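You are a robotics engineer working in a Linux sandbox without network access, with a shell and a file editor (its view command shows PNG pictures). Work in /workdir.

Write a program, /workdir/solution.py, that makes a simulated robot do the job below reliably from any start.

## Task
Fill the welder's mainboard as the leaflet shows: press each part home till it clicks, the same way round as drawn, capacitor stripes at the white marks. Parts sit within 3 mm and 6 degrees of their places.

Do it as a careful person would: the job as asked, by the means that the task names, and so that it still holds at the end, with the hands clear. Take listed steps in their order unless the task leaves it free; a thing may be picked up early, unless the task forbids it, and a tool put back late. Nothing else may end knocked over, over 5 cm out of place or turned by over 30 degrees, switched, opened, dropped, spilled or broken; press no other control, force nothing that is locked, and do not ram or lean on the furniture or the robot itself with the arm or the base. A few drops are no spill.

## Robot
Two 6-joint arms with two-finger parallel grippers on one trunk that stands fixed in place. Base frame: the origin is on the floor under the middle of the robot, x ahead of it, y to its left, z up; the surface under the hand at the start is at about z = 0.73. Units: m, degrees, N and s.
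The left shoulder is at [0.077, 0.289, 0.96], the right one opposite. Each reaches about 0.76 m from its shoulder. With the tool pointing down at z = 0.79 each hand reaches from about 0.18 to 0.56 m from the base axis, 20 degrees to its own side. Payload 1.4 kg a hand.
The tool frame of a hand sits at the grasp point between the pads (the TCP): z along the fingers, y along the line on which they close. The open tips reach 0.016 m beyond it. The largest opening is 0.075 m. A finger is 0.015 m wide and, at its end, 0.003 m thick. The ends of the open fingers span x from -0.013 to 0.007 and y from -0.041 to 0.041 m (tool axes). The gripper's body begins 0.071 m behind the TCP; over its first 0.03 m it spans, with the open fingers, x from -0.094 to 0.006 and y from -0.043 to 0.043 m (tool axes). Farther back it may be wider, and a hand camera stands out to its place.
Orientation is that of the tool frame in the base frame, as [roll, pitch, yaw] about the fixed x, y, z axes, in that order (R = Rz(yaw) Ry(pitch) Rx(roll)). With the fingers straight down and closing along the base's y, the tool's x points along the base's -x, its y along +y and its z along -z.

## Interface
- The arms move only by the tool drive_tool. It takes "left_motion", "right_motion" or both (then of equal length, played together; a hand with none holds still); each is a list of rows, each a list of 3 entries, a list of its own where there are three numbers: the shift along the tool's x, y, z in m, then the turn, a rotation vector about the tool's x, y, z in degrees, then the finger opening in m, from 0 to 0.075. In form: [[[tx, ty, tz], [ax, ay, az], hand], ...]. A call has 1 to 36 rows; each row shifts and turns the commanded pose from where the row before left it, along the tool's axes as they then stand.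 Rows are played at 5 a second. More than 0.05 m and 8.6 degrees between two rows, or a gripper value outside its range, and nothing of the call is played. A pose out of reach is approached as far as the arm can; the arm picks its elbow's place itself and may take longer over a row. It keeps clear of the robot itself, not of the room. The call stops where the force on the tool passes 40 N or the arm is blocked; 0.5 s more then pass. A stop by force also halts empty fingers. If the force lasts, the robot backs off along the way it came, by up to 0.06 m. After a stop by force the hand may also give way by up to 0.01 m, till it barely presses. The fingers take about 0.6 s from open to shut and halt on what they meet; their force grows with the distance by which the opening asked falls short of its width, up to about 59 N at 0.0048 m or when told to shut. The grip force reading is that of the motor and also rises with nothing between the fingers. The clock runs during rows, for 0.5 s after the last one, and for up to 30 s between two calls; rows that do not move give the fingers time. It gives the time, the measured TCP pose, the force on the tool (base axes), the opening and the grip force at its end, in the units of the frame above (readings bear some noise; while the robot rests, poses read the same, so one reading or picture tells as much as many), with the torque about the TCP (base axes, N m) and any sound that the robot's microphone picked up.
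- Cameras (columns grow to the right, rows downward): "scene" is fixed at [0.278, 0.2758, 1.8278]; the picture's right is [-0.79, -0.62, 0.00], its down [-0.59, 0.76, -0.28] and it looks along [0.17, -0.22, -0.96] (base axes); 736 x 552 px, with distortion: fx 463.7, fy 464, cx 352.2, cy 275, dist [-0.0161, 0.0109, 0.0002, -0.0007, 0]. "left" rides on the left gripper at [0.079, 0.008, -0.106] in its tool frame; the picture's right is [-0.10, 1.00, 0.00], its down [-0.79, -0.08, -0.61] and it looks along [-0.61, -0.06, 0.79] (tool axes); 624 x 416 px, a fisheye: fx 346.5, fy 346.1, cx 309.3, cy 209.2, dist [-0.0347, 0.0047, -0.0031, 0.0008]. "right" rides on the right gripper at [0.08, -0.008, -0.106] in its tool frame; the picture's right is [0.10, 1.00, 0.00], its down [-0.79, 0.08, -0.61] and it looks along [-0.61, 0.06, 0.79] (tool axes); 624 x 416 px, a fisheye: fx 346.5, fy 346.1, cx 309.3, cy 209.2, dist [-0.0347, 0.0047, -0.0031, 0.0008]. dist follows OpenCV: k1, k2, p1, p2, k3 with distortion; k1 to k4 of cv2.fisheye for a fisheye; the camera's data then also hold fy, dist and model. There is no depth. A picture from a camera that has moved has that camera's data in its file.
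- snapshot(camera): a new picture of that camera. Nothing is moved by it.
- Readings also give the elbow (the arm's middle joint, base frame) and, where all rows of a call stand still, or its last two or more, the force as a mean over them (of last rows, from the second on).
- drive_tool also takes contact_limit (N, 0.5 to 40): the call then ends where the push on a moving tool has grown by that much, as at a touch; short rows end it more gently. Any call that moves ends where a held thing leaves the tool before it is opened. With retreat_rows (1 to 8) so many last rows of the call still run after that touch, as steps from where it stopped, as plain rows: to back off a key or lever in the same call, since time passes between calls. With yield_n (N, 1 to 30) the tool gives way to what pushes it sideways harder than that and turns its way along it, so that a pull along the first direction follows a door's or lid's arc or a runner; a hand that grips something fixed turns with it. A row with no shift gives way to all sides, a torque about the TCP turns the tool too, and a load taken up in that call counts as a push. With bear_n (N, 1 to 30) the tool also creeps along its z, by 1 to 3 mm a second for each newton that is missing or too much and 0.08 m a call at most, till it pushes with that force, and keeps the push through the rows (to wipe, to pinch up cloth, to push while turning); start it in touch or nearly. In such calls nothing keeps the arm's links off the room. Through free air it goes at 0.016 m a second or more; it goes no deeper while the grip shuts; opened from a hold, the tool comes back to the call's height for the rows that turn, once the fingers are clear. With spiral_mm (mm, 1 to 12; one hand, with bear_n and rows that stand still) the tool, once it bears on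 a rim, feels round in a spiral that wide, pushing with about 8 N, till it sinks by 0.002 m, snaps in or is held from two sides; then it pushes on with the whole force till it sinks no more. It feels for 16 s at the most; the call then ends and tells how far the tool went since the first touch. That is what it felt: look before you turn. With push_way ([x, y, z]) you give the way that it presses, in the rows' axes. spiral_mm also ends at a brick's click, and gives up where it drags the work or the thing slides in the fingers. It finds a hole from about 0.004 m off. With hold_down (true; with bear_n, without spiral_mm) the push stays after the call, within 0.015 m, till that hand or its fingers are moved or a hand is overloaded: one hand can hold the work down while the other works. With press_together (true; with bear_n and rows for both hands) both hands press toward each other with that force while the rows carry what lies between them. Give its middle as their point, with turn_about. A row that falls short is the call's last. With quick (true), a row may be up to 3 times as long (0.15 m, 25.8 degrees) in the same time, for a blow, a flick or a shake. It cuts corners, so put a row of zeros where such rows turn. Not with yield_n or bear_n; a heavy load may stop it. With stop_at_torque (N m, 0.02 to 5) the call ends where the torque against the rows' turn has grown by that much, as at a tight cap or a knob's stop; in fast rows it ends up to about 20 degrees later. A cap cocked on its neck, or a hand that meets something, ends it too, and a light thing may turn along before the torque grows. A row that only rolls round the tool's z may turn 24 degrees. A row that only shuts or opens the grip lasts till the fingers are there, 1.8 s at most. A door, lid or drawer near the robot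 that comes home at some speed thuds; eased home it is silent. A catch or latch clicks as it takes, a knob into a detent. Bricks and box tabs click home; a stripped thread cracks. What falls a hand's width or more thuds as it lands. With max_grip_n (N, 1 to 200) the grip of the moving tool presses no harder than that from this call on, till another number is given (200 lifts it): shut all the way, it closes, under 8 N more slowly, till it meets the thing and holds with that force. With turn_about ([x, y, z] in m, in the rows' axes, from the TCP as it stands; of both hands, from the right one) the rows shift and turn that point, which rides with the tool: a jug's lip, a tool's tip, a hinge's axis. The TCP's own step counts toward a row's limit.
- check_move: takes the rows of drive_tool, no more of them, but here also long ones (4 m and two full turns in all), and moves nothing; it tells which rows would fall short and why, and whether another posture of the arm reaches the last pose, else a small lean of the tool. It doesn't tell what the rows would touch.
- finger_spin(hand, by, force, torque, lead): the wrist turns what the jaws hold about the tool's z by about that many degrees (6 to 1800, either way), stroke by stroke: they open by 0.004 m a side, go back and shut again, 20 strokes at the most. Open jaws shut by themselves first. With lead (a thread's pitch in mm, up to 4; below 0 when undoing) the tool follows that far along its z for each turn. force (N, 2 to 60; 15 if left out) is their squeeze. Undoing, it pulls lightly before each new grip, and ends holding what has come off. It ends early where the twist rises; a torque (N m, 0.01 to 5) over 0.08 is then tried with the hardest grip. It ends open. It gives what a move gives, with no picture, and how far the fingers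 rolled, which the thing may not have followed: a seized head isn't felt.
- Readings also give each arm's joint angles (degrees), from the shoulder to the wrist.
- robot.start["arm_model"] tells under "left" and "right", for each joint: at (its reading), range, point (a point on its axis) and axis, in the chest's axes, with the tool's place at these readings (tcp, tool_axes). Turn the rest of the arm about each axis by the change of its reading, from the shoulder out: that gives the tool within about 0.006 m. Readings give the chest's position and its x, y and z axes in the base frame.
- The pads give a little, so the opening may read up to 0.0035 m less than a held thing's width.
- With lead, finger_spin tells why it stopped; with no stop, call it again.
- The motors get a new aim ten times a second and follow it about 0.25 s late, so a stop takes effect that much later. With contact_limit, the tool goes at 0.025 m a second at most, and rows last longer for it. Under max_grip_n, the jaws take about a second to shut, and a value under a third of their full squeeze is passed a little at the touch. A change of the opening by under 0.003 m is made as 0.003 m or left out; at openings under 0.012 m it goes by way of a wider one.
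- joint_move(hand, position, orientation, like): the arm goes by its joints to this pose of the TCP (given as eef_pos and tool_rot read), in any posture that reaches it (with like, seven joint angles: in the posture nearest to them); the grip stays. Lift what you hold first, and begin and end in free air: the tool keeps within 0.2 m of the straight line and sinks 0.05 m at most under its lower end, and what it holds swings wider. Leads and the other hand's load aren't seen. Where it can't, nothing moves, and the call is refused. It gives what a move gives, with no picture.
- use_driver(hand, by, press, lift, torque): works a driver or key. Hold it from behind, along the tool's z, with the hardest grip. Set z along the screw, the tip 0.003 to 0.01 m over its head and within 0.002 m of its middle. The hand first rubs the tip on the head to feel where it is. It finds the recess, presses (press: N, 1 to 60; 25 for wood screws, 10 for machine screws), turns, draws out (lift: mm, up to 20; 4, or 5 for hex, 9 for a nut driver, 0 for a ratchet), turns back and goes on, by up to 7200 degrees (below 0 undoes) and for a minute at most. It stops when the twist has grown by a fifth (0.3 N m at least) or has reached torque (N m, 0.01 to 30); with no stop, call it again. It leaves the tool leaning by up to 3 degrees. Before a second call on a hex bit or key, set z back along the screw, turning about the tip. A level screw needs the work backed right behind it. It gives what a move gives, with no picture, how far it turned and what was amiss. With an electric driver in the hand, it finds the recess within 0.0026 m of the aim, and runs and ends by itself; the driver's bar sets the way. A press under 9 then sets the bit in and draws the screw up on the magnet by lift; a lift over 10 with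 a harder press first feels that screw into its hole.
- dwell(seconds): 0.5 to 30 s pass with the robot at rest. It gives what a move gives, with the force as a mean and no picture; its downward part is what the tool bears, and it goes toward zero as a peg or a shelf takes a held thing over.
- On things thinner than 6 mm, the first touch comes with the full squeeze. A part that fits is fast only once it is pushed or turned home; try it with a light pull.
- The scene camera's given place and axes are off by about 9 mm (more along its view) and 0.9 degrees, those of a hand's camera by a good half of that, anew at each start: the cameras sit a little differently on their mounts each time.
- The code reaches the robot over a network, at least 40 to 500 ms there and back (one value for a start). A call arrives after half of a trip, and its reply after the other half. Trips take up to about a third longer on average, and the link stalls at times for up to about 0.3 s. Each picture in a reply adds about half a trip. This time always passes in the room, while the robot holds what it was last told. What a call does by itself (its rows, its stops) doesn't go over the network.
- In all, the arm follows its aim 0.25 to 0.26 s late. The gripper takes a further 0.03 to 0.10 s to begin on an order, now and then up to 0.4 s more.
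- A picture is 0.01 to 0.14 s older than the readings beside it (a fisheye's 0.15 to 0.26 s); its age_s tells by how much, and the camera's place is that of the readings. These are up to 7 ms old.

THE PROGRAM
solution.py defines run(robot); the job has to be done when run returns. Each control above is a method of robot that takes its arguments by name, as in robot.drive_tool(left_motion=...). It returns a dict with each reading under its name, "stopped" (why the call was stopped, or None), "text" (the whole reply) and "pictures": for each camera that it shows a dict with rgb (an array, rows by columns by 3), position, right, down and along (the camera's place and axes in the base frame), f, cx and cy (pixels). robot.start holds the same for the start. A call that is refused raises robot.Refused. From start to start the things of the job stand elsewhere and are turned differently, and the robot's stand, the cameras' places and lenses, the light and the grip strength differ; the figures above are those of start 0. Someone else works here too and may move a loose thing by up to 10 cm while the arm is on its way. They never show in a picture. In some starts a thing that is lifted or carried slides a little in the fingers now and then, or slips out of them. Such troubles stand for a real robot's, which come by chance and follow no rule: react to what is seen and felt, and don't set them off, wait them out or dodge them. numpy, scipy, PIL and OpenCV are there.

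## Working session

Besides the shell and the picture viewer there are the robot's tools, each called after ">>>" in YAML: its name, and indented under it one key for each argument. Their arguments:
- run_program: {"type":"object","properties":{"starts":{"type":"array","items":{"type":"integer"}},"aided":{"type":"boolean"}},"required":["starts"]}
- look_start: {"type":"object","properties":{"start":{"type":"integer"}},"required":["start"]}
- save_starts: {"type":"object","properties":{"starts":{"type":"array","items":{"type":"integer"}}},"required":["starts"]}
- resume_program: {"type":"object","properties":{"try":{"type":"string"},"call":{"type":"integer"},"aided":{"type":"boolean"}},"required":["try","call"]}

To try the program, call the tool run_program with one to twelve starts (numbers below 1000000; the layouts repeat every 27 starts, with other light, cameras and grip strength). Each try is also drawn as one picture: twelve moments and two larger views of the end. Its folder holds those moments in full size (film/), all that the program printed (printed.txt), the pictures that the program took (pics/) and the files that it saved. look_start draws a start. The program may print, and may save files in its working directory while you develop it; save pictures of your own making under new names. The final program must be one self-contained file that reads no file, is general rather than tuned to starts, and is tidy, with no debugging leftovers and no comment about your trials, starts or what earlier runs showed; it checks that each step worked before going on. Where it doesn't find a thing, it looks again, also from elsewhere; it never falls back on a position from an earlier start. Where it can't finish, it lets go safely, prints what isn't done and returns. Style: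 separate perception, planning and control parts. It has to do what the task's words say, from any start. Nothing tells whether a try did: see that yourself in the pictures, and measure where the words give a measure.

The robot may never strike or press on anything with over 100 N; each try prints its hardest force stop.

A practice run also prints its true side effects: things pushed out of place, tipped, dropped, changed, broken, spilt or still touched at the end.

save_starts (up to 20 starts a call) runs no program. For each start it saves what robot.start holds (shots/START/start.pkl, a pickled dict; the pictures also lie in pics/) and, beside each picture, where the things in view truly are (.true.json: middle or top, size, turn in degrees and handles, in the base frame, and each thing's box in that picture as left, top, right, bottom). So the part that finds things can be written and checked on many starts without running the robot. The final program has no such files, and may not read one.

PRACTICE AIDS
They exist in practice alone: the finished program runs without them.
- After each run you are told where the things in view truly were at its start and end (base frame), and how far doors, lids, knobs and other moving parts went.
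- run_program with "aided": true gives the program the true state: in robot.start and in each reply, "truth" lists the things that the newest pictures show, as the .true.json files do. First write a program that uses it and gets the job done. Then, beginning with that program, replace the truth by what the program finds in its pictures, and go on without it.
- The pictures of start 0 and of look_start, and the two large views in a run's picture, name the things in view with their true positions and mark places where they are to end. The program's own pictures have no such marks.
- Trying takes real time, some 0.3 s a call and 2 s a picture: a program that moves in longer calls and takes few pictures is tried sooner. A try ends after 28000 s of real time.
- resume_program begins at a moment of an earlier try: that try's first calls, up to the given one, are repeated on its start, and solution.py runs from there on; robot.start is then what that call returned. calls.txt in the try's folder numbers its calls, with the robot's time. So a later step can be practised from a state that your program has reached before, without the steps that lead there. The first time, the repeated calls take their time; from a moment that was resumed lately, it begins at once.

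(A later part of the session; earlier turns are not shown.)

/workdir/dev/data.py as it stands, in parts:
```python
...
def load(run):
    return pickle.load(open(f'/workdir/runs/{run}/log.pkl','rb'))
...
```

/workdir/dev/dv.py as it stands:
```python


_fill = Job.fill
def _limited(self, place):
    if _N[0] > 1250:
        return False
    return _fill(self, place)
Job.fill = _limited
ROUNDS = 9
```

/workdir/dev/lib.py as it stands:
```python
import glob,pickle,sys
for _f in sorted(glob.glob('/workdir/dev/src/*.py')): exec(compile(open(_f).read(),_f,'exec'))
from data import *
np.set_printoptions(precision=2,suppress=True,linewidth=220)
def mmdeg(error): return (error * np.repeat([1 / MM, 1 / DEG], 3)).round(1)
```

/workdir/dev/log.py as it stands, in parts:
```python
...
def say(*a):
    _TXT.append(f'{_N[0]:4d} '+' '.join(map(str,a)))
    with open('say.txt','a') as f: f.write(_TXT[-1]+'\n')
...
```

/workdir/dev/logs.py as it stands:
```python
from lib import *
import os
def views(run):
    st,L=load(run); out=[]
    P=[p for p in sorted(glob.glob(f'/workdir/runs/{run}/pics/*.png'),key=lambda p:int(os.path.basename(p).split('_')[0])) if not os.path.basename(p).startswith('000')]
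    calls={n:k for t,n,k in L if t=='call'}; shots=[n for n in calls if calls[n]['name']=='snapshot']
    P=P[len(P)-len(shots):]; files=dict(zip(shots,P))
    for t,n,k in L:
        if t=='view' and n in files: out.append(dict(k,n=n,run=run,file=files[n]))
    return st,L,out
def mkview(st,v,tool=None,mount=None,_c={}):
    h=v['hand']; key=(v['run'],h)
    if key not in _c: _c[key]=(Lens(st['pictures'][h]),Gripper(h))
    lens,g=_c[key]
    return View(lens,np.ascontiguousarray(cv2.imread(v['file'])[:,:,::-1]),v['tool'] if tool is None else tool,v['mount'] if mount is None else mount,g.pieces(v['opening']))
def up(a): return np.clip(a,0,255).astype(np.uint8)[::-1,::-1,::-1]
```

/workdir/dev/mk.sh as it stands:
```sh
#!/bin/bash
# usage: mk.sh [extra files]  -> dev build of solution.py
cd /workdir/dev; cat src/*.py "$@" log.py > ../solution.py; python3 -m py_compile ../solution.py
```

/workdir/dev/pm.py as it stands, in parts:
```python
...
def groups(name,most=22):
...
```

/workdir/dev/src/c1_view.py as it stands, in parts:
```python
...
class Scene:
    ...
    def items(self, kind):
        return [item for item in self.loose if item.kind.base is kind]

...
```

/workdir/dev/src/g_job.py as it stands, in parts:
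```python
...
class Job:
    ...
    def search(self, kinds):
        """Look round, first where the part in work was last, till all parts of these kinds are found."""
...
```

```bash
cd /workdir/dev; cat src/e_planning.py
```

```text
# ---------------------------------------------------------------- Planning

SIDES = {"left": 1, "right": -1}
WIDEST = 0.075
CARRY_HEIGHT = 68 * MM
# The hand's camera, in the tool frame, has to stay ahead of the robot's body.
HAND_CAMERA = np.array([0.08, 0, -0.106])
BODY_FRONT = 0.21
# Successive tries at a socket: by how many mm the part comes down short, along and across.
ENTRIES = ((3.5, 5.0), (4.5, 7.5), (2.5, 2.5))
# The fuse clips leave room for only these shares of that.
CRAMPED = {FUSE: (0.6, 0.55), COVER: (1, 0.6)}
ALL_ROUND = sorted(range(-150, 181, 30), key=abs)
# The arm is unsteady when its elbow is straighter than this.
ELBOW_SAFE = 33 * DEG


def bounds(frame, points):
    """The box round some points: its pose, half its size, and its edges' radius."""
    return frame @ pose((points.min(axis=0) + points.max(axis=0)) / 2), np.ptp(points, axis=0) / 2, 0.0


def part_box(kind, frame):
    return frame @ pose(kind.middle), kind.size / 2, kind.size[0] / 2 if kind.round else 0.0


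class Obstacles:
    """Boxes round everything that stands on the table."""

    def __init__(self, scene, without=()):
        board = scene.board
        hulls = CRADLE.hulls + ([] if BARE_BOARD in without else BARE_BOARD.hulls)
        self.boxes = [bounds(board @ scene.stand, STAND.outline)]
        self.boxes += [bounds(board, triangles.reshape(-1, 3)) for triangles in hulls]
        self.boxes += [bounds(board @ place.frame, place.shape.outline) for place in LEAFLET if place not in without]
        self.boxes += [part_box(place.kind, board @ place.seat) for place in scene.filled if place not in without]
        self.boxes += [part_box(item.kind, item.frame) for item in scene.loose if item not in without]

    def clearance(self, points):
        least, middle = 0.05, points.mean(axis=0)
        radius = np.linalg.norm(points - middle, axis=1).max()
        for frame, half, rounding in self.boxes:
            if np.linalg.norm(frame[:3, 3] - middle) < radius + np.linalg.norm(half) + least:
                beyond = np.abs(apply(inverse(frame), points)) - half + [rounding, rounding, 0]
                across = np.linalg.norm(np.maximum(beyond[:, :2], 0), axis=1) + np.minimum(beyond[:, :2].max(axis=1), 0)
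                least = min(least, np.maximum(across - rounding, beyond[:, 2]).min())
        return least


class Grasp:
    """A way to hold a part: the tool's pose in the part's frame, and the width between the pads."""

    def __init__(self, kind, heading, tilt, tips=None):
        self.kind, self.tips = kind, kind.tips if tips is None else tips
        self.flat = self.tips < 3 * MM
        tool = tool_pose((0, 0, 0), heading, tilt)
        closing = tool[:3, 1]
        self.pinch = (kind.pinch + closing * (closing @ (kind.middle - kind.pinch))
                      + UP * max(self.tips + 5 * MM - kind.pinch[2], 0))
        height = self.tips + 16 * MM * np.cos(tilt) + 6.5 * MM * abs(np.sin(tilt))
        self.tool = shifted(tool, self.pinch + tool[:3, 2] * (self.pinch[2] - height) / np.cos(tilt))
        self.width = kind.size[0] if kind.round else np.abs(closing) @ kind.size


class Roll:
    """The same hold once the part is rolled into another stance, but for a lean that it drops by itself."""

    def __init__(self, grasp, kind, lean):
        self.kind, self.width = kind, grasp.width
        tool = kind.attitude @ inverse(grasp.kind.attitude) @ grasp.tool
        self.tool = turned(tool, apply(inverse(grasp.tool), grasp.pinch), tool[:3, 1] * lean * np.sign(tilt_of(tool)))
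        self.possible = abs(tool[2, 1]) < 0.15 and -47 * DEG < tilt_of(self.tool) < 52 * DEG


def plain_holds(kind):
    """Grasps to move a part by, each as (grasp, hold at the end, cost)."""
    headings = range(0, 360, 30 if kind.round else 90)
    heights = {kind.tips, max(kind.size[2] - 11 * MM, kind.tips)}
    for heading, tilt, tips in itertools.product(headings, (-30, -20, -10, 0, 10, 20, 30, 40, 45, 50), heights):
        grasp = Grasp(kind, heading * DEG, tilt * DEG, tips)
        if grasp.width < WIDEST - 10 * MM:
            yield grasp, grasp, (tilt / 30) ** 2 + 2 * (tips > kind.tips) + (heading != 90)


def rolling_holds(kind):
    """Grasps to roll a toppled part a quarter turn toward upright."""
    targets = [stance for stance in kind.base.stances if stance.rolls == kind.rolls - 1]
    for heading, tilt, target in itertools.product(range(0, 360, 45 if kind.round else 90), (-40, -35, 40, 45), targets):
        grasp = Grasp(kind, heading * DEG, tilt * DEG)
        for lean in (0, 5, 10):
            roll = Roll(grasp, target, lean * DEG)
            if roll.possible:
                yield grasp, roll, (lean / 6) ** 2


class Entry:
    """A leaning pose over the seat, with one corner dipped in, short of the corner that it is swept into."""

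    def __init__(self, kind, side, attempt=0):
        mating = kind.plug > 0
        self.side = side
        self.sweep = np.r_[mating * [side, 1], 0]
        self.short = self.sweep * np.r_[np.multiply(ENTRIES[attempt], CRAMPED.get(kind, 1)), 0] * MM
        low = -self.sweep if kind.hollow else self.sweep
        lean = mating * np.array(kind.lean) * DEG
        self.corner = low * np.r_[kind.plug, 0] / 2
        rotation = turn([-low[1] * lean[1], low[0] * lean[0], 0])
        touch = self.corner - self.short + UP * (kind.rim - kind.home - mating.any() * MM)
        self.frame = pose(touch - rotation @ self.corner, rotation)


class Stop:
    """One end of a transfer: what it costs, and the gap to leave at each pad."""

    def __init__(self, cost=np.inf, gap=0.0):
        self.cost, self.gap = cost, gap


class Pick:
    """A hand's grasp on a part as it lies, and the hold in which it will set the part down."""

    def __init__(self, hand, item, grasp, stop, release=None):
        self.hand, self.item, self.grasp, self.release = hand, item, grasp, release or grasp
        self.cost, self.gap = stop.cost, stop.gap


class Plan:
    """How one hand takes one part to its place, or to a spot on the table."""

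    def __init__(self, pick, drop, place=None, side=0, spot=None):
        self.pick, self.drop, self.place, self.side, self.spot = pick, drop, place, side, spot
        self.cost = pick.cost + drop.cost


def cheapest(options):
    return min((option for option in options if option and option.cost < np.inf),
               key=lambda option: option.cost, default=None)


class Planner:
    """Chooses grasps that suit both where a part lies and where it goes."""

    def __init__(self, calibration, scene):
        self.calibration, self.scene = calibration, scene
        self.failed = []
        camera = Shape([block(75, 0, 50, 56, -128, -92, GREY)])
        self.skins = {}
        for hand in SIDES:
            gripper = Gripper(hand)
            self.skins[hand] = ({side: shape.skin(5 * MM) for side, shape in gripper.fingers.items()},
                                np.vstack([gripper.palm.skin(10 * MM), camera.skin(8 * MM)]))

    def hand_points(self, hand, tool, opening):
        fingers, body = self.skins[hand]
        return apply(tool, np.vstack([skin + [0, side * opening / 2, 0] for side, skin in fingers.items()] + [body]))

    def posture(self, hand, tool):
        """The joints for a tool pose, with the elbow up and the wrist unwound, and how far they miss it."""
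        offset = tool[:2, 3] - self.calibration.chains[hand].points[0, :2]
        bearing = -np.arctan2(offset[1], offset[0])
        return self.calibration.reach(hand, tool, np.r_[bearing, np.radians([40, 75, 40, 90]), bearing])

    def strain(self, hand, tool):
        """How awkward a tool pose is for the arm; infinite if it is out of reach."""
        if SIDES[hand] * tool[1, 3] < -0.15:
            return np.inf
        chain, (links, miss) = self.calibration.chains[hand], self.posture(hand, tool)
        ahead = apply(chain.forward(links), HAND_CAMERA)[0] - BODY_FRONT
        if miss > 0.5 * MM or ahead < 0 or links[ELBOW] < ELBOW_SAFE:
            return np.inf
        margin = np.minimum(links - chain.limits[0], chain.limits[1] - links) / DEG
        near_ends = np.maximum([8, 8, 32, 8, 8, 8] - margin, 0) / [3, 3, 7, 3, 3, 3]
        stretched = max(6 - (links[ELBOW] - ELBOW_SAFE) / DEG, 0)
        return (near_ends ** 2).sum() + stretched ** 2 + max(2.5 - ahead / (10 * MM), 0) ** 2

    def doubt(self, hand, grasp):
        """What has failed on this part makes the same grasp, and the same hand, dearer."""
        return sum(1.5 + 1.5 * np.allclose(pick.grasp.tool, grasp.tool) for pick in self.failed if pick.hand == hand)

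    def lookout(self, pick):
        """A pose over a part from which the hand's camera sees it well."""
        tool = pick.item.frame @ pick.grasp.tool
        outward = (tool[:3, 3] - self.calibration.chains[pick.hand].points[0]) * [1, 1, 0]
        outward /= np.linalg.norm(outward)
        above = at_height(tool, pick.item.frame[2, 3] + 85 * MM)[:3, 3]
        mild = np.clip(tilt_of(tool), -10 * DEG, 25 * DEG)
        options = [(tool_pose(above - back * MM * outward, heading_of(tool), tilt), back / 10 + 10 * abs(tilt - mild))
                   for back in (0, 20, 40, 60) for tilt in (mild, tilt_of(tool))]
        return min(options, key=lambda option: self.strain(pick.hand, option[0]) + option[1])[0]

    def stop(self, hand, grasp, frame, obstacles, widest, wanted, passing=()):
        """Rate a grasp on a part in this pose, and in those that it passes while held."""
        tool = frame @ grasp.tool
        others = [other @ grasp.tool for other in passing]
        cost = 0.0
        lifted = shifted(tool, UP * (self.scene.board[2, 3] + CARRY_HEIGHT - frame[2, 3]))
        for stage, weight in [(tool, 0.5), (lifted, 0.1)] + [(other, 0.5) for other in others]:
            cost += weight * self.strain(hand, stage)
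            if cost == np.inf:
                return Stop()
        points = self.hand_points(hand, tool, grasp.width)
        if (points[:, 2] - 0.07 * np.linalg.norm(points - tool[:3, 3], axis=1)).min() < frame[2, 3] - 2 * MM:
            return Stop()
        gap = min(max(obstacles.clearance(points) / 2, 2 * MM), widest, (WIDEST - grasp.width) / 2)
        room = min([gap, obstacles.clearance(self.hand_points(hand, tool, grasp.width + 2 * gap))]
                   + [obstacles.clearance(self.hand_points(hand, other, grasp.width)) for other in others])
        if room < 0.15 * wanted:
            return Stop()
        return Stop(cost + (5 * max(1 - room / wanted, 0)) ** 2 + 12 * (room < 0.4 * wanted), gap)

    def table_stop(self, hand, grasp, frame, obstacles):
        return self.stop(hand, grasp, frame, obstacles, 9 * MM, 6 * MM)

    def insertions(self, place):
        """Every hand, grasp and side by which a part can go into this place, with its rating."""
        kind, goal = place.kind, self.scene.board @ place.seat
        shared = [other for other in LEAFLET if set(other.label.split()) & set(place.label.split())]
        obstacles = Obstacles(self.scene, [BARE_BOARD] + shared + self.scene.on_table() + self.scene.items(kind))
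        twists = (0, -15, 15, -30, 30, -45, 45) if kind.round else (0,)
        options = []
        for hand, twist, tilt in itertools.product(SIDES, twists, range(-5, 50, 5)):
            if SIDES[hand] * goal[1, 3] > -0.1:
                grasp = Grasp(kind, (90 + twist) * DEG, tilt * DEG)
                drops = {side: self.stop(hand, grasp, goal, obstacles, 4 * MM, 4 * MM, [goal @ Entry(kind, side).frame])
                         for side in ((-1, 1) if kind.plug[0] else (0,))}
                side = min(drops, key=lambda side: drops[side].cost)
                drops[side].cost += ((tilt - (8 if kind is FUSE else 20)) / 14) ** 2 + (twist / 40) ** 2
                drops[side].cost += self.doubt(hand, grasp)
                if drops[side].cost < np.inf:
                    options.append((hand, grasp, side, drops[side]))
        return options

    def plan(self, place):
        """The best plan to bring a part to this place, or nearer to that; None if there is none."""
        items, insertions = self.scene.items(place.kind), self.insertions(place)
        fallen = [item for item in items if item not in self.scene.on_table()]
        standing = [item for item in items if not item.kind.rolls]
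        for group in (fallen, standing, items):
            direct = cheapest(self.direct(item, place, insertions) for item in group if item in standing)
            if direct and direct.cost < min(drop.cost for *_, drop in insertions) + 9:
                return direct
            detour = cheapest(self.righting(item, place) if item.kind.rolls else self.detour(item, place, insertions)
                              for item in group)
            if direct or detour:
                return detour if detour and (direct is None or detour.pick.cost < direct.pick.cost - 5) else direct
        return None

    def direct(self, item, place, insertions):
        obstacles = Obstacles(self.scene, [item])
        return cheapest(Plan(Pick(hand, item, grasp, self.table_stop(hand, grasp, item.frame, obstacles)), drop, place, side)
                        for hand, grasp, side, drop in insertions)

    def picks(self, item, holds, frame=None):
        """The best few of these holds on a part, as it lies or as it would lie in another pose."""
        obstacles, picks = Obstacles(self.scene, [item]), []
        for (grasp, release, cost), hand in itertools.product(holds, SIDES):
            stop = self.table_stop(hand, grasp, item.frame if frame is None else frame, obstacles)
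            stop.cost += cost + self.doubt(hand, grasp)
            if stop.cost < np.inf:
                picks.append(Pick(hand, item, grasp, stop, release))
        return sorted(picks, key=lambda pick: pick.cost)[:8]

    def spots(self, item, place, swings):
        """Free spots on the table, the roomiest and nearest first, each turned by these degrees from the place."""
        obstacles, goal = Obstacles(self.scene, [item]), self.scene.board @ place.seat
        around = np.c_[circle(0.5 * np.linalg.norm(item.kind.size[:2]), 12), np.zeros(12)]
        around = np.vstack([around, around + UP * BOARD_HEIGHT])
        grid = [np.array([x, y, self.scene.table()]) for x in np.arange(0.36, 0.6, 0.04) for y in row(23, 0.04)]
        room = [min(obstacles.clearance(around + point), 35 * MM) for point in grid]
        score = [np.linalg.norm(point - goal[:3, 3]) + 0.5 * np.linalg.norm(point - item.frame[:3, 3]) - 20 * gap
                 for point, gap in zip(grid, room)]
        return [upright(grid[index], yaw_of(goal) + swing * DEG)
                for index in np.argsort(score)[:60] if room[index] > 5 * MM for swing in swings]

    def handy_spots(self, item, place, insertions):
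        """Those from which an upright part can go straight to its place."""
        obstacles = Obstacles(self.scene, [item])
        least = min((drop.cost for *_, drop in insertions), default=0)
        for spot in self.spots(item, place, (0, 25, -25, 50, -50)):
            if any(self.table_stop(hand, grasp, spot, obstacles).cost + drop.cost < least + 5
                   for hand, grasp, _, drop in insertions if drop.cost < least + 4):
                yield spot

    def moving(self, picks, spots):
        """The best plan that takes a part by one of these picks to one of these spots."""
        if not picks:
            return None
        obstacles, best = Obstacles(self.scene, [picks[0].item]), None
        for count, spot in enumerate(spots):
            best = cheapest([best] + [Plan(pick, self.table_stop(pick.hand, pick.release, spot, obstacles), spot=spot)
                                      for pick in picks])
            if best and best.cost < picks[0].cost + 2 + count / 20:
                break
        return best

    def detour(self, item, place, insertions):
        """A plan that takes a part by any grasp, and stands it on a better spot."""
        picks = self.picks(item, plain_holds(item.kind))
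        return (self.moving(picks, self.handy_spots(item, place, insertions))
                or self.moving(picks, self.spots(item, place, ALL_ROUND)))

    def righting(self, item, place):
        """A plan that rolls a toppled part toward upright, or first lays it where that can be done."""
        holds, spots = list(rolling_holds(item.kind)), self.spots(item, place, ALL_ROUND)
        plan = self.moving(self.picks(item, holds), spots)
        if plan and plan.cost < 14:
            return plan
        handy = (spot for spot in spots if any(pick.cost < 4 + 3 * len(self.failed) for pick in self.picks(item, holds, spot)))
        return self.moving(self.picks(item, plain_holds(item.kind)), handy) or plan

    def clearing(self, place):
        """A plan that moves a neighbour away from a part that is hemmed in."""
        pairs = itertools.product(self.scene.items(place.kind), self.scene.loose)
        gaps = {other: np.linalg.norm(other.centre() - item.centre()) for item, other in pairs if other is not item}
        plans = (self.moving(self.picks(other, plain_holds(other.kind)), self.spots(other, place, ALL_ROUND))
                 for other in sorted(gaps, key=gaps.get) if gaps[other] < 0.1)
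        return next(filter(None, plans), None)

    def put_back(self, plan):
        """A plan to stand the part that is in the hand on the table again."""
        pick = plan.pick
        return (self.moving([pick], self.handy_spots(pick.item, plan.place, self.insertions(plan.place)))
                or Plan(pick, pick, spot=pick.item.frame))
```

```bash
cd /workdir/dev; cat > m7.py <<'E'
from logs import *
from collections import defaultdict
D=defaultdict(list)
for run in sorted(os.listdir('/workdir/runs')):
    if not run.startswith(('017','019','022')): continue
    st,L=load(run)
    V={n:k for t,n,k in L if t=='view'}
    cur=None
    for l in open(f'/workdir/runs/{run}/say.txt'):
        w=l.split()
        if not w or not w[0].isdigit(): continue
        if w[1]=='PLAN':
            m=re.search(r'PLAN (.*) (left|right) tilt (\S+) side (\S+) cost (\S+)',l); cur=m.groups()
        if w[1] in('hover','sweep') and int(w[0]) in V:
            D[cur[0]].append((np.degrees(V[int(w[0])]['links'][2]),run,w[0],cur[1:]))
for p,v in D.items():
    v.sort(); print(p,len(v),np.percentile([x[0] for x in v],[0,5,25,50]).round(0))
    seen=set()
    for x in v:
        if x[0]<33 and x[1] not in seen: seen.add(x[1]); print('     ',round(x[0],1),*x[1:])
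E
python3 m7.py
```

```text
F1 146 [53. 62. 67. 72.]
F2 160 [69. 71. 78. 83.]
F1 F2 197 [48. 76. 95. 99.]
D1 109 [41. 45. 49. 55.]
K2 108 [49. 51. 53. 56.]
K1 117 [50. 53. 61. 63.]
X1 105 [32. 51. 56. 63.]
      32.1 022_start36 248 ('right', '5', '1', '5.4')
X2 105 [44. 49. 70. 75.]
C5 120 [31. 40. 46. 51.]
      30.5 022_start36 309 ('right', '30', '1', '2.8')
C6 112 [25. 36. 47. 51.]
      25.5 022_start34 331 ('right', '15', '1', '3.9')
Q1 108 [77. 80. 83. 84.]
Q2 114 [81. 84. 87. 88.]
G1 105 [44. 47. 51. 55.]
G2 105 [37. 48. 52. 54.]
L1 105 [26. 46. 49. 52.]
      26.2 019_start60 464 ('right', '30', '1', '10.9')
T1 116 [36. 41. 44. 49.]
C4 108 [25. 28. 41. 44.]
      25.0 017_start12 612 ('left', '40', '0', '15.8')
      25.0 019_start35 662 ('left', '45', '0', '38.7')
      27.0 017_start8 599 ('left', '45', '0', '39.6')
      27.9 019_start39 535 ('left', '45', '0', '34.0')
      28.2 022_start66 565 ('left', '45', '0', '38.4')
C3 108 [40. 44. 47. 50.]
C2 105 [38. 42. 46. 50.]
C1 105 [43. 48. 52. 56.]
```

```bash
cd /workdir/dev; ./mk.sh dv.py; cp -r src src_024; sed -n '/PLAN F1 F2/,/PLAN D1/p' ../runs/022_start73/say.txt | cut -c1-160 | head -20
```

```text
  92 PLAN F1 F2 left tilt 20 side -1 cost 0.0 [0.492 0.523 0.726] 
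  94 look True True [] [ 3.6  4.9 -1.7  0.3 -1.4 -0.9] 0.92
  96 down [ -1.1   0.8 -27.3   0.3   0.1  -0.1] [ 0.2 -1.8  1.   3.7 -1.2 -0.7] 0.86
  98 down [-0.7 -1.6 -6.2  0.   0.2 -0.2] [-0.3 -0.6 -0.1  2.1 -0.6 -0. ] 0.65
 100 shut 53.3 56.0 [ 2.2 -0.6  0.1  0.5 -0.6  0.1]
 100 crosswise
 101 PLAN F1 F2 left tilt 25 side -1 cost 1.6 [0.495 0.525 0.725] 
 104 look True True [] [-5.4 -2.8  3.3 -0.5 -0.5 -0. ] 0.94
 106 down [  0.9  -0.6 -28.5  -0.   -0.   -0. ] [-1.2  0.5 -0.3 -1.  -0.8 -0.1] 0.66
 108 down [ 1.3  0.9 -3.2  0.2 -0.3 -0.1] [ 0.9 -0.1  0.7 -1.4 -1.4 -0. ] 0.61
 111 shut 55.4 56.0 [-1.2  0.5 -0.1 -0.1  0.3  0. ]
 116 hover  [ 1.1 -1.7 21.6] [3.1 3.5 0.3] b0.81 p0.74 0.5  
 118 hover  [ 3.6 -0.6 11. ] [3.6 3.5 0.2] b0.77 p0.75 0.3  
 119 aim    [ 4.9 -1.1  6.7] [3.4 3.2 0.1]   
 121 touch  [ 4.3 -3.3  1.7] [ 2.9  3.5 -0.1]   
 124 sweep  [-0.5 -0.8  0.8] [ 2.9  3.3 -0.3] b0.77 p0.63 0.3  
 125 F6     [ 0.1 -0.5  1. ] [0. 0. 0.]   F7.0
 126 F13    [ 1.3 -2.3 -0.2] [-0.1 -0.  -0.2]   F18.6
 127 heard  snap
 127 F19    [-0.3 -5.7 -3.3] [-0.7  0.1 -0.2]  SNAP F22.8
```

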